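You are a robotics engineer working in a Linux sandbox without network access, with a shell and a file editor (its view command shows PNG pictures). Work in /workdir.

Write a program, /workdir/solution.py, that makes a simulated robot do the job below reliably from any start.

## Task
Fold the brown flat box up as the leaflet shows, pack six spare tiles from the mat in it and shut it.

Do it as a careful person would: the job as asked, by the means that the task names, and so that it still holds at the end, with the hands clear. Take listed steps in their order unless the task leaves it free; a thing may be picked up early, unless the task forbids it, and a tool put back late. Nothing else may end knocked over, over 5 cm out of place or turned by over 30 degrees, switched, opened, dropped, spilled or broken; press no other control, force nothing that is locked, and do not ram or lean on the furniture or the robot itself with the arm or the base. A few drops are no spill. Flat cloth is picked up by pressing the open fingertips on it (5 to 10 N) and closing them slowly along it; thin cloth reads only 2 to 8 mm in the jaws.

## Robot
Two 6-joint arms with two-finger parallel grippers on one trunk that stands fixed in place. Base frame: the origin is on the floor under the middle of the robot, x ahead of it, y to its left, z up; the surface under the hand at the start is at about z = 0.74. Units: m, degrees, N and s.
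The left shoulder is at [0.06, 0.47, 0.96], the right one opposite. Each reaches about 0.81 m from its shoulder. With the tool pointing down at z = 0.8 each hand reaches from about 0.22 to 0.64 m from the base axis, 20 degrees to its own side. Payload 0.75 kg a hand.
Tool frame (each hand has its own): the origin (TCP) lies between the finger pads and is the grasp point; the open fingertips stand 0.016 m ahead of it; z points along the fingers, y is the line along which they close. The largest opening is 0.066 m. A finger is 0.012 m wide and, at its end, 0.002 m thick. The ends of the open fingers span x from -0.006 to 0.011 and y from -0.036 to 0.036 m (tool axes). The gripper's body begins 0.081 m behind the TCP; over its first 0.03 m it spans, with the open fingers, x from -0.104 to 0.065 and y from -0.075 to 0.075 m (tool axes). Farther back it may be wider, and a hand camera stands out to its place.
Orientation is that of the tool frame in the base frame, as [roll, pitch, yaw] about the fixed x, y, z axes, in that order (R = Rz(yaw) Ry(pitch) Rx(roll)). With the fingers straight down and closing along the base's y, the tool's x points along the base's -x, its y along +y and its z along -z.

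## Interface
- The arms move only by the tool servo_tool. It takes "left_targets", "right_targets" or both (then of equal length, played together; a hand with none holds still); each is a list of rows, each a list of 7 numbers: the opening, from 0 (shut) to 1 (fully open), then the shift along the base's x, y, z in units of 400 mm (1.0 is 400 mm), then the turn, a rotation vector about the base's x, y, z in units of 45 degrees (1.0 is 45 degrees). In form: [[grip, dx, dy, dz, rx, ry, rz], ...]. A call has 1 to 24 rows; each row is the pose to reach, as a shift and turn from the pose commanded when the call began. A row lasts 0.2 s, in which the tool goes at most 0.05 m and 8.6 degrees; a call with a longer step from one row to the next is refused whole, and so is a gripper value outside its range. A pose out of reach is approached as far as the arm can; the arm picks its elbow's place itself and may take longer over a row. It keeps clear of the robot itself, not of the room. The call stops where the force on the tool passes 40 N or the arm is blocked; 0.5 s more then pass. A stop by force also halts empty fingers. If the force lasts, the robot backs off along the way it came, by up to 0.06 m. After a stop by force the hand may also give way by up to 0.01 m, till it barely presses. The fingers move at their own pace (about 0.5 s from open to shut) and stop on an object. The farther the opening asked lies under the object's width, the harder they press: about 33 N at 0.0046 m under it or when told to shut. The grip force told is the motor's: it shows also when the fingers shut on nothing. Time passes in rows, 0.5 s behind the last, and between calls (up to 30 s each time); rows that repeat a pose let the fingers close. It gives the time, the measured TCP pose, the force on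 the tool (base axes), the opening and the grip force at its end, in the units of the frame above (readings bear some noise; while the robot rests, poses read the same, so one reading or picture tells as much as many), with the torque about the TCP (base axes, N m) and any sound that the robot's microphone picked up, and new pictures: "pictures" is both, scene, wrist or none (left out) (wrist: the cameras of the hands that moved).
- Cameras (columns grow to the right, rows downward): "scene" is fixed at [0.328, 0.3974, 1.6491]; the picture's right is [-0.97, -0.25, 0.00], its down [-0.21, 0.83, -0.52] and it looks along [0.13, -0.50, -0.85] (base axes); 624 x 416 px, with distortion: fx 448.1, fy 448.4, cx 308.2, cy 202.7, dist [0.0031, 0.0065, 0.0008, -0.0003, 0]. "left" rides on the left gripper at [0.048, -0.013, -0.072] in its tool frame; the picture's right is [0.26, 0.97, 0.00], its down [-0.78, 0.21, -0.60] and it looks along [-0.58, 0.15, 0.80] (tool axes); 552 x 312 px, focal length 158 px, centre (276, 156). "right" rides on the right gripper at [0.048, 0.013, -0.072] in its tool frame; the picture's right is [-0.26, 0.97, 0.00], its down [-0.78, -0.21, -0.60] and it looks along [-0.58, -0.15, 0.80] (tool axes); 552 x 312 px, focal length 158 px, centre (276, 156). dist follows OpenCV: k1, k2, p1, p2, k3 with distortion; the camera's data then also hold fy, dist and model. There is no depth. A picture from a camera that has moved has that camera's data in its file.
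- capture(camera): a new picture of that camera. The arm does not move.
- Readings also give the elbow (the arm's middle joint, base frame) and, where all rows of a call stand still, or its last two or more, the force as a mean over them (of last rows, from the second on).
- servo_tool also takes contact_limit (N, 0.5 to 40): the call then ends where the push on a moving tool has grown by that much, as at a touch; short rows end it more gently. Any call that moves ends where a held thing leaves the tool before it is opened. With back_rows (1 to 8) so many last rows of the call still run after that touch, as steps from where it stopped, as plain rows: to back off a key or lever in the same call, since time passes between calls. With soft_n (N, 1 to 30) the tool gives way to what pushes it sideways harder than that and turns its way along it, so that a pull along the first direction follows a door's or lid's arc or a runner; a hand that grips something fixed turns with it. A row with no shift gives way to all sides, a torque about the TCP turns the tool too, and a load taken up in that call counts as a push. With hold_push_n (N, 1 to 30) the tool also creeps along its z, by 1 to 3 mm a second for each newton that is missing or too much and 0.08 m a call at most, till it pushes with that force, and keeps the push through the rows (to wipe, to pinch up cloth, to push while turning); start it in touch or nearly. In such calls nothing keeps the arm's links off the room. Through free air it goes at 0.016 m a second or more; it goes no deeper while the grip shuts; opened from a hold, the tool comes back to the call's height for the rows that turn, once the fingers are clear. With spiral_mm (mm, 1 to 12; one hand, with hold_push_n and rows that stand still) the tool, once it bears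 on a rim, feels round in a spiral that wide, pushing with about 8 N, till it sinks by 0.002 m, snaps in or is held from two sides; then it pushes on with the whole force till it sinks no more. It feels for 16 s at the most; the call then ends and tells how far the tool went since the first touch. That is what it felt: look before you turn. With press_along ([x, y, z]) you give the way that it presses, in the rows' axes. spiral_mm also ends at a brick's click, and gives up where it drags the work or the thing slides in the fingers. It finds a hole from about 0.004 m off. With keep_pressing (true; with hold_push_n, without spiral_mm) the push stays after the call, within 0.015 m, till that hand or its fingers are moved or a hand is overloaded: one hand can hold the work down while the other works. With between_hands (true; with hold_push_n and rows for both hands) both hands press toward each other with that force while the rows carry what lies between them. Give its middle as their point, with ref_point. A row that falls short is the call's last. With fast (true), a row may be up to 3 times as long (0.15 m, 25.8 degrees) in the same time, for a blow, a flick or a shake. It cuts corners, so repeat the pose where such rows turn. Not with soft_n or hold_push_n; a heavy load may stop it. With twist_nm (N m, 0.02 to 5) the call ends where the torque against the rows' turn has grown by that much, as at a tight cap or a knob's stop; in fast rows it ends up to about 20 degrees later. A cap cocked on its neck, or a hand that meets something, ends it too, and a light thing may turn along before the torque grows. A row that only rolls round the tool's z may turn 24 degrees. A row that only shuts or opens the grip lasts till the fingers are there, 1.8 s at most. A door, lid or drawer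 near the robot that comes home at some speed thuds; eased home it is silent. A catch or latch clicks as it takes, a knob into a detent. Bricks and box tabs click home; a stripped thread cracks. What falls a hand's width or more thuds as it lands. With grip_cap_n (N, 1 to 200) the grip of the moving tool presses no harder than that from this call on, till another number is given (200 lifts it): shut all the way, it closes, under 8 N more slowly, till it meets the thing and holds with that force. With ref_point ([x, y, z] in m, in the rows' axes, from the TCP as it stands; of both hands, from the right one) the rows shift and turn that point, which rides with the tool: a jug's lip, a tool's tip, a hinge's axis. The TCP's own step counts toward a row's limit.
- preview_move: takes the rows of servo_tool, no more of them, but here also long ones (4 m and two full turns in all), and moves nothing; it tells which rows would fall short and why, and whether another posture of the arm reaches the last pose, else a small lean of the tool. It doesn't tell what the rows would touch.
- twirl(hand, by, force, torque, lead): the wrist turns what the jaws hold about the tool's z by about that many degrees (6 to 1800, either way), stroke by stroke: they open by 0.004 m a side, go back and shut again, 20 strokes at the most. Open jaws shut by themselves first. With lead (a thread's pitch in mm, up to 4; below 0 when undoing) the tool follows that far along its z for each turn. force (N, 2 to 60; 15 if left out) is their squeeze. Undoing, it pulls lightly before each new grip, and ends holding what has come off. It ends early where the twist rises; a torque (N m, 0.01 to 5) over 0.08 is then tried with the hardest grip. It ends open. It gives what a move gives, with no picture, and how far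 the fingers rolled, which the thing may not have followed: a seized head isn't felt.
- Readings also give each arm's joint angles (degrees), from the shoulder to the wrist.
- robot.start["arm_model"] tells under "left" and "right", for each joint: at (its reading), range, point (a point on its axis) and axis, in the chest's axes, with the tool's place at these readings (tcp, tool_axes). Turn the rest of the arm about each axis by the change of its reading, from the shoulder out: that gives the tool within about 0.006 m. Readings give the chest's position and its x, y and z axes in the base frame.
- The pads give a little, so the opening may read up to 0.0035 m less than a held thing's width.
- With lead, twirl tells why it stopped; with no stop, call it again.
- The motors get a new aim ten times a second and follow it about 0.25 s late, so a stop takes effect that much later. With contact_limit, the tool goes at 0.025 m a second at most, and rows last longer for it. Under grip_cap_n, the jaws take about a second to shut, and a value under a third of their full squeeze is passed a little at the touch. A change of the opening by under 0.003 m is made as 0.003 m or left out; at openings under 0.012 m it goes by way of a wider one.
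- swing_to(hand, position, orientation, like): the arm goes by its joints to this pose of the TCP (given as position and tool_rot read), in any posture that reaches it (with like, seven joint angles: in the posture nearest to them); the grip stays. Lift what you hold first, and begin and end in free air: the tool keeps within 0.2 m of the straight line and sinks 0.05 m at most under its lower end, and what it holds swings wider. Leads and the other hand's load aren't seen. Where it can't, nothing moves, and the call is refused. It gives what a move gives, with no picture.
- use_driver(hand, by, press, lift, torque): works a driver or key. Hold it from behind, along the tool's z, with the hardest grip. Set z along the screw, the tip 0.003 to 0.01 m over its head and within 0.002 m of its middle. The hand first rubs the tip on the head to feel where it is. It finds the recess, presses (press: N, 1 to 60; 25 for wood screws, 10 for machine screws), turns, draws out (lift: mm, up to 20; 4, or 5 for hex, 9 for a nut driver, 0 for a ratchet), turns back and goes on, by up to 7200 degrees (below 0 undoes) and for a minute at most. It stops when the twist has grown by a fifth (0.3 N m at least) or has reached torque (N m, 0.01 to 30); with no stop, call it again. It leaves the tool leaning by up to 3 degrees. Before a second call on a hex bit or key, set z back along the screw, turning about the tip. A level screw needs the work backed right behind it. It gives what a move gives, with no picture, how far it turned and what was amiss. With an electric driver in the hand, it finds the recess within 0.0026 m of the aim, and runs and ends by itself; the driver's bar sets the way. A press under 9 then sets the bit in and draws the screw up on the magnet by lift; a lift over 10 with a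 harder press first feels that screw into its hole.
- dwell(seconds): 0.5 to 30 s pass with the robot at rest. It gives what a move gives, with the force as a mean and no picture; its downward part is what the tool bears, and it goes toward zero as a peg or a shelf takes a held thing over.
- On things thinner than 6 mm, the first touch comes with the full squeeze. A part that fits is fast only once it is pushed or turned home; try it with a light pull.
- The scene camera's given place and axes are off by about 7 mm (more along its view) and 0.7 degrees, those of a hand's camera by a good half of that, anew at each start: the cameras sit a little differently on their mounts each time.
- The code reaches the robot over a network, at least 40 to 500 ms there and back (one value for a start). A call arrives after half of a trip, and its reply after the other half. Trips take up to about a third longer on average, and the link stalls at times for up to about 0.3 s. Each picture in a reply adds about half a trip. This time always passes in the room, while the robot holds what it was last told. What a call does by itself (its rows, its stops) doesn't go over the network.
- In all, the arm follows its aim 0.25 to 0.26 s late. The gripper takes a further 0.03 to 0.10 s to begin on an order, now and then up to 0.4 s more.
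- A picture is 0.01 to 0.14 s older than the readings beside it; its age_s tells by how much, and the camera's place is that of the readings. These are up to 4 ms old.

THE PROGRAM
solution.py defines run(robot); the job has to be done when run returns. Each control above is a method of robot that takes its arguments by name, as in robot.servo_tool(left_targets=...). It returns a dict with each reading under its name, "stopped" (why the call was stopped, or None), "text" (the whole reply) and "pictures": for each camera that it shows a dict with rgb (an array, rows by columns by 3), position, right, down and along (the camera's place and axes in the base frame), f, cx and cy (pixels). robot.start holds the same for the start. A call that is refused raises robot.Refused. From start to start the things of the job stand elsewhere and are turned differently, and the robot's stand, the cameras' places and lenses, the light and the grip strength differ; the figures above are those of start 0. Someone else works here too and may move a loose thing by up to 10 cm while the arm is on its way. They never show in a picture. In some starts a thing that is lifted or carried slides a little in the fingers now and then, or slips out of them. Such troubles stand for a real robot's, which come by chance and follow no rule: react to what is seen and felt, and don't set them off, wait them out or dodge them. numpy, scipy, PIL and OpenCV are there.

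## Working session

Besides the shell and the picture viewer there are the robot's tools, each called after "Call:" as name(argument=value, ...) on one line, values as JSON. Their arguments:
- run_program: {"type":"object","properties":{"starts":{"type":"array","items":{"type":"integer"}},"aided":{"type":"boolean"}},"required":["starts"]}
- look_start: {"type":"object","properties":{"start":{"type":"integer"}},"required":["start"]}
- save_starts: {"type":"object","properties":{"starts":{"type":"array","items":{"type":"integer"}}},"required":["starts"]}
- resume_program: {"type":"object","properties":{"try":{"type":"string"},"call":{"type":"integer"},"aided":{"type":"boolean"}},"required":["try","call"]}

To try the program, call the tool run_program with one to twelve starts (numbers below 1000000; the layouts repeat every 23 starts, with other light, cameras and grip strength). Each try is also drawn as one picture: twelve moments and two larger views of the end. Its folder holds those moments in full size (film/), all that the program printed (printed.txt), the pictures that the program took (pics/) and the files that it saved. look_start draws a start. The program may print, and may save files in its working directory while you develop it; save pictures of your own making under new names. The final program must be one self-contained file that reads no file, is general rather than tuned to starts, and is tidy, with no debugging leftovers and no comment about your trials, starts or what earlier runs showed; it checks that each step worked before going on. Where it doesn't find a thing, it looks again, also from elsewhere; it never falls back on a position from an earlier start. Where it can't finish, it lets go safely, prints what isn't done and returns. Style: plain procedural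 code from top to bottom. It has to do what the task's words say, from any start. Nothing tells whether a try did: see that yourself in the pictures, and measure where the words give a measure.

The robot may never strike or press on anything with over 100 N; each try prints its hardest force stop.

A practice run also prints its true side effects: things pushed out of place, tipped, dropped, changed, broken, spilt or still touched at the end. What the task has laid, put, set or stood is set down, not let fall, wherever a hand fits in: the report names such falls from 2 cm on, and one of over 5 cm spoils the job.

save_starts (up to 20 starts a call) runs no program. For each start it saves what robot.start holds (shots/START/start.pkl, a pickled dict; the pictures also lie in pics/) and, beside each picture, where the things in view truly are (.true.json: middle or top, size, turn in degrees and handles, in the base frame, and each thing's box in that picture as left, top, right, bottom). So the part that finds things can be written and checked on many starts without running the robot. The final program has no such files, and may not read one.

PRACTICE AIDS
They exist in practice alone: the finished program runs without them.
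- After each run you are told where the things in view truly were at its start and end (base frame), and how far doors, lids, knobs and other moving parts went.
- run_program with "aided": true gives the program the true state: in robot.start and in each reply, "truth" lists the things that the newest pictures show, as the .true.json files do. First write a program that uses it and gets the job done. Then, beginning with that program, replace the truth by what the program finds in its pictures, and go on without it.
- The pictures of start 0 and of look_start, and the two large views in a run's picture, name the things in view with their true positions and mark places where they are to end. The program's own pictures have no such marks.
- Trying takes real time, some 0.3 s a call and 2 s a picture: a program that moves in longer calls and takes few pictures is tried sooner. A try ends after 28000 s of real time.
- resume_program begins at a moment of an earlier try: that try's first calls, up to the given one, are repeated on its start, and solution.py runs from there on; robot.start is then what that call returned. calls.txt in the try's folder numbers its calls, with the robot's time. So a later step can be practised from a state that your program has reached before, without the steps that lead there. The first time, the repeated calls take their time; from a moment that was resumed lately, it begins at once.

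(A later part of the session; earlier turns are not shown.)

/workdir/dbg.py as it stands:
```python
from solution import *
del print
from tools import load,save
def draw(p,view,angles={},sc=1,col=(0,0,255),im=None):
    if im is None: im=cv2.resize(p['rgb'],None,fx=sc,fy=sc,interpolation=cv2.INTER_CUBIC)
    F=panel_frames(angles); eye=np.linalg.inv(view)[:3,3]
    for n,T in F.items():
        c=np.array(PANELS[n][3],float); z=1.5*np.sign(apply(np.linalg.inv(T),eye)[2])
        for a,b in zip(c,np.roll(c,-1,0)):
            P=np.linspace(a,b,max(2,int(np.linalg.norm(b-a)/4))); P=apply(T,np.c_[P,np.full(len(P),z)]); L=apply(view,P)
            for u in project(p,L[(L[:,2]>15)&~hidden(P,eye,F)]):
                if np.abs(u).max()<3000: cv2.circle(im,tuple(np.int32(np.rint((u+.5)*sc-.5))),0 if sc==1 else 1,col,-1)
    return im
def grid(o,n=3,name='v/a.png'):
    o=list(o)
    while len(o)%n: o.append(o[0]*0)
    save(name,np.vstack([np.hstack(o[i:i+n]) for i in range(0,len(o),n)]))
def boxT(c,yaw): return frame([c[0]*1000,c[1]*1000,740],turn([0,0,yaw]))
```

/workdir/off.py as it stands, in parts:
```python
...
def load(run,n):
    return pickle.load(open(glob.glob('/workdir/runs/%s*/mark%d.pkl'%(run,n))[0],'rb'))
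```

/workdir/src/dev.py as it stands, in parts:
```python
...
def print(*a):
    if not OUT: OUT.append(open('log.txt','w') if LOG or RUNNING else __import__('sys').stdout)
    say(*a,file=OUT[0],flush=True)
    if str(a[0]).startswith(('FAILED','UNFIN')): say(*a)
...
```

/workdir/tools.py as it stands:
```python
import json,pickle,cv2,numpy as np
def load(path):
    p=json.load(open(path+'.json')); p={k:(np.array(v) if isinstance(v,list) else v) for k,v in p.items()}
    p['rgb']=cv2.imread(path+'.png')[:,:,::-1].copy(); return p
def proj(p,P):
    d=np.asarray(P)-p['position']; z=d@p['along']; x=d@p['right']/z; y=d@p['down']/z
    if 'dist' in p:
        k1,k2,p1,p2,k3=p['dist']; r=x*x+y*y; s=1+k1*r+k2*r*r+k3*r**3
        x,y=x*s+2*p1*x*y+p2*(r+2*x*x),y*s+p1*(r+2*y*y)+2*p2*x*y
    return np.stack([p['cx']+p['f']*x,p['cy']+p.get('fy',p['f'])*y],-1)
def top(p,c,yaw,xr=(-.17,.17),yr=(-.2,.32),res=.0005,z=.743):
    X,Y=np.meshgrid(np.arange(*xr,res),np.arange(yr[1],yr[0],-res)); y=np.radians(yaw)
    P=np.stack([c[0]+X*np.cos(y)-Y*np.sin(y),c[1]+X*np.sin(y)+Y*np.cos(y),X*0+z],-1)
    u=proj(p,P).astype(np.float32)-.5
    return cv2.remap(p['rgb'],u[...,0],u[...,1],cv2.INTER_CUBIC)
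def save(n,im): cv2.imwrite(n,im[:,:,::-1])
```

```bash
cd /workdir && sed -n '/STEP 5/,$p' runs/079_start42/log.txt | grep -v FIX | cut -c1-230 | head -120
```

```text
MARK 353 STEP 5 creasing the top of the front wall t582
364 t598 shut F [-7 -5 17] gap 57.1/8 tip [  -1 -138    1] rim=0(10) fearL=83(82) box[1 1]+0 t0
366 t601 tipped F [-7 -7 24] gap 56.7/20 tip [  -1 -138    4] inner=4(0) rim=4(10) box[1 1]+0 t0
367 t603 tipped F [-8 -8 22] gap 56.5/20 tip [  -1 -138    6] inner=6(0) rim=6(10) box[1 1]+0 t0
368 t604 tipped F [-9 -9 20] gap 52.9/6 tip [   1 -137    8] rim=8(10) box[ 1 -1]+0 t0
369 t606 tipped F [-9 -9 21] gap 52.7/6 tip [   1 -136   10] inner=10(0) rim=11(10) box[ 2 -1]+0 t0
370 t607 tipped F [-6 -9 27] gap 52.5/5 tip [   1 -136   12] inner=12(0) rim=13(10) box[ 2 -1]+0 t0
371 t609 lean F [ 0 -6 24] gap 51.4/8 tip [   1 -134   16] inner=15(0) rim=21(10) box[ 2 -1]+0 t0
372 t611 lean F [-1 -8 22] gap 49.1/8 tip [   1 -133   19] rim=30(10) box[ 2 -1]+0 t0
373 t612 lean F [ -1 -10  21] gap 47.5/8 tip [   1 -130   21] rim=38(10) box[ 2 -2]+0 t0
379 t621 measured rim 12 (1 looks) F [-4 -4 -2] gap 65.9/0 tip [  75 -225   66] inner=-1(5) rim=13(7) box[ 5 -2]-1 t0
387 t636 shut F [-8 -4 16] gap 60.3/8 tip [  -1 -133    3] rim=14(10) box[ 2 -2]+0 t0
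389 t639 tipped F [-6 -4 26] gap 59.6/20 tip [  -1 -132    5] inner=2(6) rim=18(10) box[ 2 -2]+0 t0
390 t641 tipped F [-9 -6 22] gap 55.6/5 tip [  -1 -133    7] rim=21(10) box[ 2 -2]+0 t0
391 t642 tipped F [-7 -7 23] gap 55.0/3 tip [  -1 -133    9] rim=24(10) box[ 2 -2]+0 t0
392 t644 tipped F [-7 -7 24] gap 54.6/3 tip [  -1 -132   11] rim=28(10) box[ 2 -2]+0 t0
393 t645 tipped F [-4 -7 24] gap 54.2/1 tip [   0 -131   12] rim=31(10) box[ 2 -2]+0 t0
394 t646 lean F [-4 -8 16] gap 50.0/7 tip [   0 -131   16] inner=12(6) rim=37(10) box[ 2 -2]+0 t0
395 t648 lean F [-4 -9 24] gap 47.3/8 tip [   1 -129   19] rim=45(10) box[ 3 -4]+0 t0
396 t650 lean F [-1 -9 23] gap 46.0/8 tip [   1 -126   21] rim=50(10) box[ 4 -5]+1 t0
402 t659 measured rim 22 (1 looks) F [-4 -3 -2] gap 65.9/0 tip [  42 -210   66] inner=-0(8) rim=22(14) box[ 3 -3]-1 t0
410 t673 shut F [-4 -2 21] gap 58.4/8 tip [   0 -130    3]  box[ 1 -2]+0 t0
411 t676 lean F [-8 -6 16] gap 56.3/8 tip [   0 -129    8] inner=4(9) rim=32(13) box[ 1 -2]+0 t0
412 t677 lean F [-5 -4 20] gap 54.0/7 tip [   1 -126   11] inner=8(9) rim=41(13) box[ 1 -2]+0 t0
413 t678 lean F [-1 -4 16] gap 48.9/5 tip [   1 -126   15] inner=11(9) rim=49(13) box[ 1 -2]+0 t0
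414 t680 lean F [-4 -7 18] gap 44.5/5 tip [   1 -126   17] rim=57(13) box[ 1 -2]+0 t0
415 t681 lean F [ 2 -9 25] gap 50.0/8 tip [   1 -124   22] rim=52(13) box[ 2 -3]+0 t0
421 t690 measured rim 25 (1 looks) F [-4 -2 -2] gap 65.9/0 tip [  75 -220   67] inner=-0(6) rim=26(19) box[3 0]-1 t0
430 t706 shut F [ 0  0 18] gap 58.8/8 tip [   3 -128    3]  box[ 2 -1]+0 t0
431 t708 lean F [ 0 -1 22] gap 55.0/6 tip [   3 -126    7] inner=5(8) rim=40(18) box[ 2 -1]+0 t0
432 t710 lean F [-1 -4 13] gap 48.7/6 tip [   4 -125   11] rim=46(18) box[ 4 -4]+0 t0
433 t712 lean F [ 3 -2 21] gap 43.9/3 tip [   3 -123   13] inner=10(8) rim=57(18) box[ 4 -4]+0 t0
434 t713 lean F [ 0 -4 20] gap 37.8/1 tip [   3 -120   15] rim=71(18) box[ 4 -4]+0 t0
435 t715 lean F [ 9 -6 27] gap 41.6/0 tip [   3 -119   19] inner=9(8) rim=74(18) box[ 4 -4]+0 t0
441 t724 measured rim 38 (1 looks) F [-5 -3 -2] gap 65.7/0 tip [  77 -227   67] inner=1(15) rim=38(23) box[ 4 -3]-1 t0
MARK 441 STEP 6 raising the front wall t724
450 t739 moved F [ 1  0 -3] gap 62.4/0 tip [103  -3  68] inner=1(13) box[3 0]-1 t0
469 t763 front F [-1  8 -3] gap 2.1/22 tip [  -1 -130   19] inner=5(12) rim=43(26) front=4(45) box[-2 -2]+0 t0
     lower tip [56.9 -0.8 17.2] (np.float64(56.13127555043441), np.float64(17.798373876248846), np.float64(54.0), 0)
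472 t767 front F [  1 -10  -9] gap 3.4/13 tip [  1 -96  71] inner=-8(12) front=65(45) back=4(0) box[-2 -2]+0 t4
     lower tip [23.7  1.  69.1] (np.float64(33.22088659616405), np.float64(56.060524796854), np.float64(62.0), 0)
476 t773 front F [-1 -6  2] gap 65.7/0 tip [  1 -81  31] rim=28(26) front=31(45) inner=2(12) box[-2 -2]+0 t0
     lower tip [33.2  0.7  9.7] (34, 7, 53, 66)
479 t776 front F [ -1 -16  -1] gap 65.9/0 tip [  1 -48  63] front=94(45) fearL=111(83) fearR=109(83) box[-1 -2]+0 t0
     lower tip [-0.5  0.9 41.4] (7, 33, 53, 66)
482 t780 front F [ 0  7 -3] gap 65.7/0 tip [   0 -114   43] front=47(45) fearL=83(83) fearR=82(83) box[-1 -2]+0 t0
     lower tip [66.9 -0.2 23.4] (66, 28, 56, 66)
488 t787 measured front 49 (1 looks) F [ 2  6 -1] gap 65.7/0 tip [  88 -178  109] front=47(49) inner=1(21) box[ 1 -6]-1 t0
MARK 491 STEP 7 creasing the rim t794
505 t817 measured front 52 (3 looks) F [3 3 1] gap 65.9/0 tip [ 104 -125   68] inner=1(58) rim=27(57) front=47(52) box[ 7 -1]-1 t0
509 t826 deep F [-5 -1 -2] gap 0.0/16 tip [ -1 -99  32] front=36(35) box[5 2]-1 t0
510 t829 curled F [5 0 4] gap 0.0/16 tip [   5 -106    8] front=8(35) box[4 3]-1 t0
514 t836 measured front 22 (1 looks) F [-4 -1 -1] gap 65.9/0 tip [  97 -129  108] inner=1(8) rim=26(24) front=24(22) box[4 2]-1 t0
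520 t852 deep F [0 0 1] gap 7.6/4 tip [  -3 -112   19] rim=38(24) front=26(35) box[4 4]-1 t0
521 t857 curled F [ 0 -1  8] gap 2.5/21 tip [   4 -108   14] inner=8(8) rim=111(24) front=13(35) box[ 4 -7]+0 t0
530 t874 measured front 29 (3 looks) F [-5 -1 -1] gap 65.9/0 tip [  48 -155  107] inner=1(27) rim=58(31) front=28(29) box[ 3 -1]-1 t0
MARK 530 STEP 8 rolling the front wall over t874
546 t895 front F [ 1 -4  1] gap 34.7/0 tip [ -51 -139   43] inner=1(33) rim=58(26) front=28(83) box[-3  0]+1 t0
     lower tip [ 79.1 -51.2  31.6] (80, 30, 56, 35)
549 t899 front F [ 1 -9  1] gap 34.7/0 tip [-51 -82  56] rim=77(26) front=64(83) box[-3  0]+1 t0
     lower tip [ 21.4 -51.   44.1] (26, 40, 54, 35)
552 t901 front F [  0 -13   6] gap 35.1/1 tip [-51 -58  60] fearL=119(83) rim=58(26) front=96(83) fearR=119(83) box[-3  0]+1 t0
     lower tip [ -2.3 -50.6  48.1] (4, 36, 54, 35)
555 t903 front F [  0 -10  18] gap 40.3/0 tip [-51 -50  61] fearL=144(83) rim=64(26) front=102(83) sideL=72(81) sideR=72(78) box[-3  0]+1 t0
     lower tip [ -7.7 -51.   46.9] (3, 22, 54, 42)
558 t905 front F [-1 -5 21] gap 41.8/0 tip [-51 -46  60] rim=67(26) fearL=154(83) front=108(83) sideL=66(81) sideR=66(78) box[-3  0]+1 t0
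     lower tip [-11.9 -51.2  45.6] (3, 10, 54, 44)
561 t907 front F [ 0  9 20] gap 19.1/0 tip [-52 -57  54] rim=63(26) fearL=144(83) front=104(83) sideL=63(81) sideR=62(78) box[-3  0]+1 t0
     lower tip [ -9.4 -51.7  46.4] (3, 9, 54, 20)
   NOFIT 566 (39, 0.39351541436605414)
   NOFIT 567 (39, 0.3999563842128547)
MISHAP 567 the box was lost from sight
592 t965 measured front 59 (3 looks) F [11  2  0] gap 65.9/0 tip [-178 -116  107] fearL=87(83) sideL=64(75) inner=2(97) rim=59(50) front=59(59) fearR=87(83) box[3 5]-2 t0
602 t982 moved F [ 1  0 -3] gap 61.5/0 tip [104  -1  68] sideR=78(82) inner=2(90) rim=58(58) box[-2 -3]+0 t0
619 t1001 front F [ 0 -6  1] gap 35.5/0 tip [ -51 -139   43] rim=58(63) inner=2(86) front=58(83) box[ 0 -5]+1 t0
     lower tip [ 80.  -50.6  31.9] (80, 30, 56, 35)
622 t1004 front F [ 0 -7  1] gap 35.3/0 tip [-50 -81  58] front=72(83) box[ 0 -5]+1 t0
     lower tip [ 20.8 -50.4  45.6] (26, 40, 54, 35)
625 t1006 front F [  0 -10   2] gap 35.7/0 tip [-51 -59  54] fearL=113(83) rim=56(63) front=91(83) sideL=67(74) fearR=103(83) box[ 0 -5]+1 t0
     lower tip [ -0.8 -50.7  41.5] (4, 36, 54, 35)
628 t1009 front F [  0 -11  11] gap 43.0/0 tip [-51 -57  39] fearL=127(83) rim=74(63) inner=7(86) sideL=81(74) sideR=84(82) fearR=112(83) box[ 0 -5]+1 t0
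     lower tip [  0.7 -50.8  24.7] (3, 22, 54, 42)
631 t1011 front F [  1 -21  18] gap 43.9/3 tip [-51 -54  37] inner=9(86) sideL=84(74) box[ 1 -5]+1 t0
     lower tip [ -2.2 -51.4  22.2] (3, 10, 54, 44)
634 t1013 front F [-1 11 12] gap 34.2/10 tip [-51 -63  35] rim=96(63) front=80(83) sideL=92(74) sideR=90(82) fearR=96(83) box[ 1 -5]+1 t0
     lower tip [  2.8 -51.1  22.6] (3, 9, 54, 20)
  call 642 stopped in row 9 (right hand): the force on the tool passed its limit at 60 N (the readings are from after the stop); the commanded pose is now the measured one
MISHAP 642 a move was cut short: stopped in row 9 (right hand): the force on the tool passed its limit at 60 N (the readings are from after the stop); the commanded pose is now the measured one
669 t1074 measured front 57 (2 looks) F [5 2 1] gap 65.9/0 tip [-111  -70  109] fearL=87(83) inner=1(120) sideL=79(84) rim=59(59) front=59(57) fearR=87(83) box[-2  0]-1 t0
   NOFIT 678 (73, 0.4891052741600066)
679 t1090 moved F [ 1  0 -4] gap 61.9/0 tip [97 -1 67] sideR=78(95) inner=1(115) rim=59(65) box[11  3]+1 t0
696 t1109 front F [ 1 -5  2] gap 34.7/0 tip [ -50 -139   42] rim=59(72) inner=1(110) front=58(83) box[ 0 -1]+1 t0
     lower tip [ 79.4 -49.8  30.9] (80, 30, 56, 35)
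699 t1112 front F [ 0 -7  2] gap 34.7/0 tip [-50 -81  56] front=75(83) box[ 1 -1]+1 t0
     lower tip [ 21.3 -49.8  43.9] (26, 40, 54, 35)
702 t1114 front F [  1 -14   3] gap 35.5/2 tip [-49 -59  52] fearL=116(83) rim=55(72) front=94(83) fearR=115(83) box[ 1 -1]+1 t0
     lower tip [ -0.3 -49.3  40.2] (4, 36, 54, 35)
705 t1117 front F [  0 -11   9] gap 42.4/1 tip [-49 -60  37] rim=78(72) inner=7(110) front=92(83) sideL=86(84) sideR=86(95) fearR=113(83) box[ 1 -1]+1 t0
     lower tip [  2.8 -49.2  23.3] (3, 22, 54, 42)
708 t1118 front F [  0 -17  17] gap 43.9/3 tip [-50 -57  35] inner=9(110) box[ 2 -1]+0 t0
     lower tip [  0.6 -50.1  20.8] (3, 10, 54, 44)
711 t1120 front F [ 0  9 12] gap 34.7/9 tip [-50 -64  33] rim=95(72) front=84(83) sideL=92(84) sideR=92(95) fearR=103(83) box[ 2 -1]+0 t0
     lower tip [  3.6 -49.8  20.5] (3, 9, 54, 20)
719 t1135 squeezed F [5 9 0] gap 24.4/20 tip [ 57 -69   5] rim=97(90) front=88(83) inner=61(20) sideL=91(89) box[0 0]-5 t0
724 t1142 squeezed F [4 2 2] gap 22.7/20 tip [ 53 -79   9] inner=66(20) rim=93(90) box[-1 13]-3 t1
732 t1154 measured front 62 (1 looks) F [4 1 1] gap 65.7/0 tip [-28 -64  68] inner=37(103) rim=59(49) front=59(62) sideL=79(85) sideR=78(95) box[0 1]-1 t0
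749 t1176 front F [ 1 -6  1] gap 34.4/0 tip [ -51 -138   42] rim=59(53) fearL=87(83) front=59(83) inner=37(101) fearR=87(83) box[ 1 -3]+1 t0
     lower tip [ 78.4 -50.6  31.2] (80, 30, 56, 35)
752 t1179 front F [ 1 -7  1] gap 34.4/0 tip [-50 -81  55]  box[ 1 -2]+1 t0
     lower tip [ 20.4 -49.5  43.6] (26, 40, 54, 35)
755 t1181 front F [ 0 -9  6] gap 34.2/0 tip [-50 -56  60] fearL=111(83) rim=54(53) inner=32(101) front=91(83) sideR=80(95) box[ 1 -2]+1 t0
     lower tip [ -4.7 -49.6  48.4] (4, 36, 54, 35)
758 t1184 front F [  2 -14  22] gap 40.7/0 tip [-50 -51  62] fearL=114(83) rim=58(53) inner=26(101) front=93(83) box[ 1 -2]+1 t0
     lower tip [ -6.6 -49.7  48. ] (3, 22, 54, 42)
761 t1185 front F [  1 -27  28] gap 43.7/0 tip [-50 -48  63] rim=64(53) inner=17(101) box[ 2 -4]+1 t0
     lower tip [ -9.1 -50.3  47.6] (3, 10, 54, 44)
764 t1187 front F [ 0 -2 23] gap 17.2/0 tip [-51 -57  55] fearR=118(83) box[ 2 -4]+1 t0
     lower tip [ -9.9 -51.2  47.8] (3, 9, 54, 20)
  call 769 stopped in row 6 (right hand): the force on the tool passed its limit at 60 N (the readings are from after the stop); the commanded pose is now the measured one
MISHAP 769 a move was cut short: stopped in row 6 (right hand): the force on the tool passed its limit at 60 N (the readings are from after the stop); the commanded pose is now the measured one
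```

```bash
cd /workdir && sed -n '/STEP 6/,/STEP 10/p' runs/079_start31/log.txt | grep -v FIX | cut -c1-200; ls runs | tail -12; grep -A30 'STEP 8' runs/07[67]*/log.txt | grep -v FIX | cut -d- -f2- | cut -c1-200 | head -60
```

```text
MARK 387 STEP 6 raising the front wall t704
397 t723 moved F [ 1  1 -3] gap 61.6/0 tip [102  -2  71] rim=27(22) inner=-0(4) box[-3  0]+0 t0
412 t746 front F [ 1  6 -3] gap 2.7/14 tip [   2 -131   19] inner=8(4) rim=37(22) front=5(45) box[-3 -2]+0 t0
     lower tip [58.2  2.1 16.5] (np.float64(56.13127555043441), np.float64(17.798373876248846), np.float64(54.0), 0)
415 t751 front F [ -1 -11  -7] gap 3.0/16 tip [  2 -99  69] inner=-7(4) rim=10(22) front=61(45) back=4(0) box[-2 -2]+0 t4
     lower tip [26.5  1.7 66.5] (np.float64(33.22088659616405), np.float64(56.060524796854), np.float64(62.0), 0)
419 t758 front F [-1 -7  1] gap 65.7/0 tip [  1 -83  27] rim=27(22) front=29(45) inner=2(4) box[-2 -3]+0 t0
     lower tip [35.4  1.5  5.9] (34, 7, 53, 66)
422 t762 front F [ 0 -8 -1] gap 66.1/1 tip [  1 -50  59] front=88(45) fearL=91(82) fearR=90(84) box[-1 -3]+0 t0
     lower tip [ 1.5  0.7 37.5] (7, 33, 53, 66)
425 t766 front F [ 1  6 -2] gap 65.7/0 tip [   0 -113   41] front=45(45) fearL=82(82) fearR=84(84) box[-1 -3]+0 t0
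     lower tip [66.3  0.4 21.4] (66, 28, 56, 66)
438 t785 measured front 27 (3 looks) F [ 0 -6  1] gap 65.7/0 tip [  45 -115   66] inner=1(34) rim=27(31) front=45(27) box[ 2 -4]-1 t0
447 t798 front F [-1  6 -1] gap 18.6/1 tip [  -1 -129   17] inner=4(34) rim=24(32) front=12(45) box[-1 -2]+0 t0
     lower tip [62.7 -0.8  9.9] (np.float64(56.13127555043441), np.float64(17.798373876248846), np.float64(54.0), 0)
450 t802 front F [-1 -8 -8] gap 3.0/15 tip [  0 -97  69] inner=-7(34) rim=6(32) front=61(45) back=5(0) box[-1 -1]+0 t5
     lower tip [23.9  0.1 66.5] (np.float64(33.22088659616405), np.float64(56.060524796854), np.float64(62.0), 0)
454 t810 front F [-1 -7  1] gap 66.1/0 tip [  0 -82  27] rim=24(32) front=37(45) inner=2(34) box[-1 -3]+0 t0
     lower tip [34.6  0.2  5.2] (34, 7, 53, 66)
457 t814 front F [  0 -12   0] gap 66.1/0 tip [ -1 -48  61] front=90(45) fearL=93(82) fearR=92(84) box[-1 -3]+0 t0
     lower tip [ 0.  -0.5 38.6] (7, 33, 53, 66)
460 t818 front F [ 0  6 -3] gap 66.1/0 tip [   0 -113   43] front=46(45) fearL=82(82) fearR=84(84) box[-1 -3]+0 t0
     lower tip [66.2 -0.1 23.5] (66, 28, 56, 66)
472 t838 measured front 59 (3 looks) F [ 0 -4  0] gap 66.1/0 tip [ -22 -168  108] inner=1(27) rim=24(36) front=46(59) box[-3  4]-1 t0
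MARK 475 STEP 7 creasing the rim t845
489 t871 measured front 20 (3 looks) F [-2 -2  0] gap 66.1/0 tip [  -2 -174  108] inner=1(38) rim=24(38) front=46(20) box[-3 -6]+0 t0
495 t883 deep F [ 2 -1  6] gap 2.3/33 tip [  -2 -111   16] inner=5(38) rim=74(38) front=19(35) box[-3 -6]+0 t1
496 t887 curled F [ 1  0 10] gap 2.7/33 tip [   5 -107   12] inner=10(38) rim=110(38) front=12(35) box[ -4 -12]+1 t1
503 t900 measured front 32 (2 looks) F [2 0 0] gap 66.1/0 tip [ 134 -124   68] inner=1(26) rim=58(39) front=31(32) box[ 2 -1]+0 t0
MARK 503 STEP 8 rolling the front wall over t900
520 t927 front F [ 0 -5  1] gap 35.0/0 tip [ -51 -141   42] inner=1(23) rim=58(42) front=31(83) box[ 1 -3]-1 t0
     lower tip [ 81.3 -50.7  30.8] (80, 30, 56, 35)
523 t931 front F [ 0 -7  0] gap 35.0/0 tip [-50 -84  53] rim=70(42) front=64(83) box[ 1 -3]-1 t0
     lower tip [ 24.2 -49.6  41.1] (26, 40, 54, 35)
526 t934 front F [  0 -11   4] gap 35.3/1 tip [-50 -63  52] fearL=100(82) rim=66(42) front=84(83) fearR=95(83) box[ 1 -3]-1 t0
     lower tip [  3.  -49.6  39.7] (4, 36, 54, 35)
529 t937 front F [ 0 -6  7] gap 42.2/1 tip [-49 -62  34] fearL=107(82) rim=95(42) inner=6(23) front=80(83) sideL=90(80) sideR=90(82) fearR=98(83) box[ 2 -3]-1 t0
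     lower tip [  4.8 -49.3  19.7] (3, 22, 54, 42)
532 t939 front F [  0 -10  11] gap 42.6/1 tip [-49 -58  31] fearL=109(82) inner=8(23) sideL=92(80) box[ 2 -3]-1 t0
     lower tip [  1.5 -49.5  16.6] (3, 10, 54, 44)
535 t942 front F [-1  8 10] gap 33.4/6 tip [-49 -64  34] fearL=104(82) fearR=89(83) box[ 2 -3]-1 t0
     lower tip [  3.5 -48.8  22.4] (3, 9, 54, 20)
545 t961 squeezed F [5 3 2] gap 8.4/25 tip [ 59 -77   4] fearL=90(82) rim=72(90) front=90(83) inner=108(20) sideR=90(92) sideL=90(89) box[-6  5]+1 t1
547 t964 squeezed F [3 1 2] gap 8.4/24 tip [ 57 -79   5]  box[-6  6]+0 t0
562 t987 measured front 88 (2 looks) F [3 2 1] gap 66.1/0 tip [-123  -92  110] sideL=89(91) rim=80(79) inner=99(75) front=89(88) box[-6 -2]+0 t0
MARK 562 STEP 9 seating the tabs t987
565 t994 above rim F [-4 -1 -2] gap 66.1/0 tip [ -3 -71  85] inner=99(102) fearL=90(90) fearR=90(90) sideL=89(89) sideR=90(89) box[-4 -1]+0 t0
  call 568 heard: click, click
568 t999 pressed F [10  3 24] gap 64.6/0 tip [  1 -68  46] rim=91(79) inner=88(102) box[-3  0]+0 t0
569 t1000 let go F [-1  0 -2] gap 66.1/0 tip [ -1 -70  81]  box[-3  0]+0 t0
MARK 569 STEP 10 raising the right wing t1000
072_start28
072_start31
072_start42
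073_start31
074_start31
075_start31
076_start24
077_start24
078_start24
079_start28
079_start31
079_start42
runs/076_start24/log.txt:MARK 433 STEP 8 rolling the front wall over t746
449 t767 front F [ 0 -6  1] gap 35.1/0 tip [ -48 -140   41]  box[-1 -3]+0 t0
     lower tip [ 80.3 -47.8  29.5] (80, 30, 56, 35)
452 t770 front F [ 0 -8  2] gap 34.9/0 tip [-49 -83  54] rim=65(57) front=70(33) box[-1 -3]+0 t0
     lower tip [ 22.9 -48.8  41.8] (26, 40, 54, 35)
455 t772 front F [  0 -11   4] gap 35.5/1 tip [-49 -61  52] fearL=100(83) rim=60(57) front=88(33) box[-1 -3]+0 t0
     lower tip [  1.6 -48.9  40.1] (4, 36, 54, 35)
458 t775 front F [ 0 -7  6] gap 42.8/2 tip [-49 -61  32] fearL=103(83) rim=94(57) front=85(33) inner=7(-1) sideL=91(84) box[-1 -3]+0 t0
     lower tip [  4.7 -48.7  17.8] (3, 22, 54, 42)
461 t776 front F [  0 -10  13] gap 43.0/2 tip [-49 -58  29]  box[-1 -3]+0 t0
     lower tip [  1.4 -48.8  15.3] (3, 10, 54, 44)
464 t779 front F [ 0  9 11] gap 31.9/9 tip [-49 -64  33] fearL=98(83) front=84(33) inner=13(-1) box[-1 -3]+0 t0
     lower tip [  2.9 -49.   21.7] (3, 9, 54, 20)
471 t793 squeezed F [5 7 1] gap 24.8/21 tip [ 56 -71   5] fearR=90(89) fearL=90(89) rim=96(87) front=88(84) inner=63(21) sideR=91(92) sideL=91(90) box[-6  2]-2 t0
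MISHAP 478 the inner wall would not roll over
507 t849 front F [ 0 -6  2] gap 34.7/0 tip [ -50 -140   41] rim=79(87) front=89(89) inner=100(92) sideL=88(92) box[ 0 -4]+1 t0
     lower tip [ 80.9 -49.8  29.9] (80, 30, 56, 35)
510 t852 front F [ 0 -6  2] gap 34.7/0 tip [-48 -83  53]  box[ 0 -4]+1 t0
     lower tip [ 23.1 -48.4  41.2] (26, 40, 54, 35)
513 t855 front F [ 1 -8  1] gap 34.7/0 tip [-49 -61  50]  box[ 0 -4]+1 t0
     lower tip [  1.1 -49.   37.9] (4, 36, 54, 35)
516 t857 front F [ 1 -6  2] gap 42.4/0 tip [-49 -66  21]  box[ 0 -4]+1 t0
     lower tip [  9.5 -49.    7.3] (3, 22, 54, 42)
519 t859 front F [ -1 -11   6] gap 42.6/1 tip [-49 -65  16]  box[ 0 -4]+1 t0
     lower tip [  8.1 -49.    2.1] (3, 10, 54, 44)
  call 520 heard: click, click
522 t861 front F [ 0 20  3] gap 30.6/6 tip [-48 -69  16]  box[-1  1]+2 t0
     lower tip [  7.4 -47.8   5. ] (3, 9, 54, 20)
   NOFIT 526 (51, 0.37675287308025146)
   NOFIT 527 (50, 0.43493698109265533)
-
runs/077_start24/log.txt:MARK 437 STEP 8 rolling the front wall over t750
452 t771 front F [ 1 -5  1] gap 35.1/0 tip [ -49 -138   41] inner=1(25) rim=56(45) front=32(83) bearL=82(82) box[-2 -2]+0 t0
     lower tip [ 78.4 -48.5  30.1] (80, 30, 56, 35)
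455 t774 front F [ 0 -8  1] gap 34.9/0 tip [-49 -83  54] rim=67(45) front=70(83) box[-2 -2]+0 t0
     lower tip [ 22.9 -48.8  42.3] (26, 40, 54, 35)
458 t776 front F [  0 -11   4] gap 35.5/1 tip [-49 -60  53] fearL=104(83) rim=57(45) front=92(83) box[-2 -2]+0 t0
     lower tip [  0.6 -48.7  40.4] (4, 36, 54, 35)
461 t779 front F [-1 -5  6] gap 42.8/1 tip [-49 -61  33] fearL=106(83) rim=90(45) front=89(83) inner=6(25) sideL=90(84) box[-2 -2]+0 t0
     lower tip [  4.2 -49.1  18.6] (3, 22, 54, 42)
464 t780 front F [ -1 -13  13] gap 43.0/2 tip [-49 -59  29]  box[-2 -2]+0 t0
     lower tip [  2.  -49.3  15.2] (3, 10, 54, 44)
467 t782 front F [-1 15 10] gap 35.8/9 tip [-49 -63  31] fearL=99(83) rim=95(45) front=84(83) inner=13(25) box[-2 -2]+0 t0
     lower tip [  3.7 -49.4  18.6] (3, 9, 54, 20)
475 t797 squeezed F [4 8 2] gap 24.8/20 tip [ 56 -71   5] fearR=90(83) fearL=90(83) rim=96(90) front=88(83) inner=63(20) sideR=90(93) sideL=90(89) box[-4  3]-2 t0
477 t801 squeezed F [1 0 2] gap 8.5/17 tip [ 55 -79   6] inner=109(20) rim=71(90) box[-2  5]-1 t0
477 t801 squeezed F [1 0 2] gap 8.5/17 tip [ 55 -79   6]  box[-2  5]-1 t0
477 t801 squeezed F [1 0 2] gap 8.5/17 tip [ 55 -79   6]  box[-2  5]-1 t0
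  call 478 heard: click, click
   SEE 487 front true 89.4 best 72(28.9) alt 86(23.4)
487 t815 surveyed F [ 0 -1  1] gap 65.5/0 tip [ -98 -118   70] rim=81(40) front=89(72) inner=98(73) sideL=89(81) box[1 8]-1 t0
```

```bash
cd /workdir && cat fits.py off.py; python3 - <<'E'
import pickle
start,LOG,_,_=pickle.load(open('runs/079_start31/log.pkl','rb'))
print([(e['n'],e['k']['camera']) for e in LOG if e['name']=='capture' and 400<e['n']<570])
E
```

```text
import sys,glob,pickle,types
from dbg import *
def openrun(r):
    run=sorted(glob.glob('runs/%03d_*'%int(r)))[-1] if r!='l' else sorted(glob.glob('runs/*'))[-1]
    if '/' in str(r): run=r
    st,L,s,c=pickle.load(open(run+'/log.pkl','rb'))
    if 'arm_model' not in st or 'pictures' not in st or len(st['pictures'])<3:
        rig=pickle.load(open(sorted(glob.glob(run+'/mark*.pkl'))[0],'rb'))
    else: rig=set_up(types.SimpleNamespace(start=st))
    r=st
    for e in L:
        if 'left_position' in e['r']: r=e['r']
        e['prev']=r
    return rig,L
def restore(rig,e,after=False):
    take_reply(rig,e['prev']); rig.state=e['after' if after and 'after' in e else 'state'].copy()
    if e['cov'] is not None: rig.cov=e['cov'].astype(float)
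if __name__=='__main__':
    rig,L=openrun(sys.argv[1]); want=[int(a) for a in sys.argv[2:]]; o=[]
    caps=[e for e in L if e['r'].get('pictures')]
    if not want: print([(e['n'],list(e['r']['pictures'])[0][0],e.get('fit') and '%d/%.2f'%e['fit']) for e in caps])
    for e in caps:
        if e['n'] in want:
            restore(rig,e,True)
            for cam,p in e['r']['pictures'].items():
                sc=1.5 if len(want)<=4 else 1
                im=draw(p,np.linalg.inv(camera_pose(rig,cam))@box_pose(rig),fold_angles(rig),sc)
                im=cv2.resize(im,(int(552*sc),int(312*sc)),interpolation=cv2.INTER_AREA); cv2.putText(im,'%d %s'%(e['n'],e.get('fit') and '%d/%.2f'%e['fit']),(3,18),0,.6,(0,0,255),2); o.append(im)
    if o: grid(o,2 if len(want)<=4 else 3)
import pickle,glob,sys
from solution import *
del print
def load(run,n):
    return pickle.load(open(glob.glob('/workdir/runs/%s*/mark%d.pkl'%(run,n))[0],'rb'))
[(406, 'left'), (411, 'left'), (412, 'right'), (414, 'left'), (415, 'right'), (418, 'left'), (419, 'right'), (421, 'left'), (422, 'right'), (424, 'left'), (425, 'right'), (431, 'left'), (435, 'left'), (438, 'left'), (442, 'left'), (446, 'left'), (447, 'right'), (449, 'left'), (450, 'right'), (453, 'left'), (454, 'right'), (456, 'left'), (457, 'right'), (459, 'left'), (460, 'right'), (467, 'left'), (469, 'left'), (472, 'left'), (483, 'right'), (485, 'right'), (489, 'right'), (500, 'right'), (503, 'right'), (506, 'right'), (514, 'left'), (519, 'left'), (520, 'right'), (522, 'left'), (523, 'right'), (525, 'left'), (526, 'right'), (528, 'left'), (529, 'right'), (531, 'left'), (532, 'right'), (534, 'left'), (535, 'right'), (540, 'right'), (558, 'right'), (562, 'right'), (565, 'right')]
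```

```bash
cd /workdir && sed -i "s/    run=sorted(glob.glob('runs\/%03d_\*'%int(r)))\[-1\] if r!='l' else sorted(glob.glob('runs\/\*'))\[-1\]/    run=r if '\/' in str(r) else sorted(glob.glob('runs\/%s*'%r if '_' in str(r) else 'runs\/%03d_*'%int(r)))[-1] if r!='l' else sorted(glob.glob('runs\/*'))[-1]/" fits.py && cat dbg.py | head -40 && python3 fits.py 079_start31 431 438 483 500
```

```text
from solution import *
del print
from tools import load,save
def draw(p,view,angles={},sc=1,col=(0,0,255),im=None):
    if im is None: im=cv2.resize(p['rgb'],None,fx=sc,fy=sc,interpolation=cv2.INTER_CUBIC)
    F=panel_frames(angles); eye=np.linalg.inv(view)[:3,3]
    for n,T in F.items():
        c=np.array(PANELS[n][3],float); z=1.5*np.sign(apply(np.linalg.inv(T),eye)[2])
        for a,b in zip(c,np.roll(c,-1,0)):
            P=np.linspace(a,b,max(2,int(np.linalg.norm(b-a)/4))); P=apply(T,np.c_[P,np.full(len(P),z)]); L=apply(view,P)
            for u in project(p,L[(L[:,2]>15)&~hidden(P,eye,F)]):
                if np.abs(u).max()<3000: cv2.circle(im,tuple(np.int32(np.rint((u+.5)*sc-.5))),0 if sc==1 else 1,col,-1)
    return im
def grid(o,n=3,name='v/a.png'):
    o=list(o)
    while len(o)%n: o.append(o[0]*0)
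    save(name,np.vstack([np.hstack(o[i:i+n]) for i in range(0,len(o),n)]))
def boxT(c,yaw): return frame([c[0]*1000,c[1]*1000,740],turn([0,0,yaw]))
```

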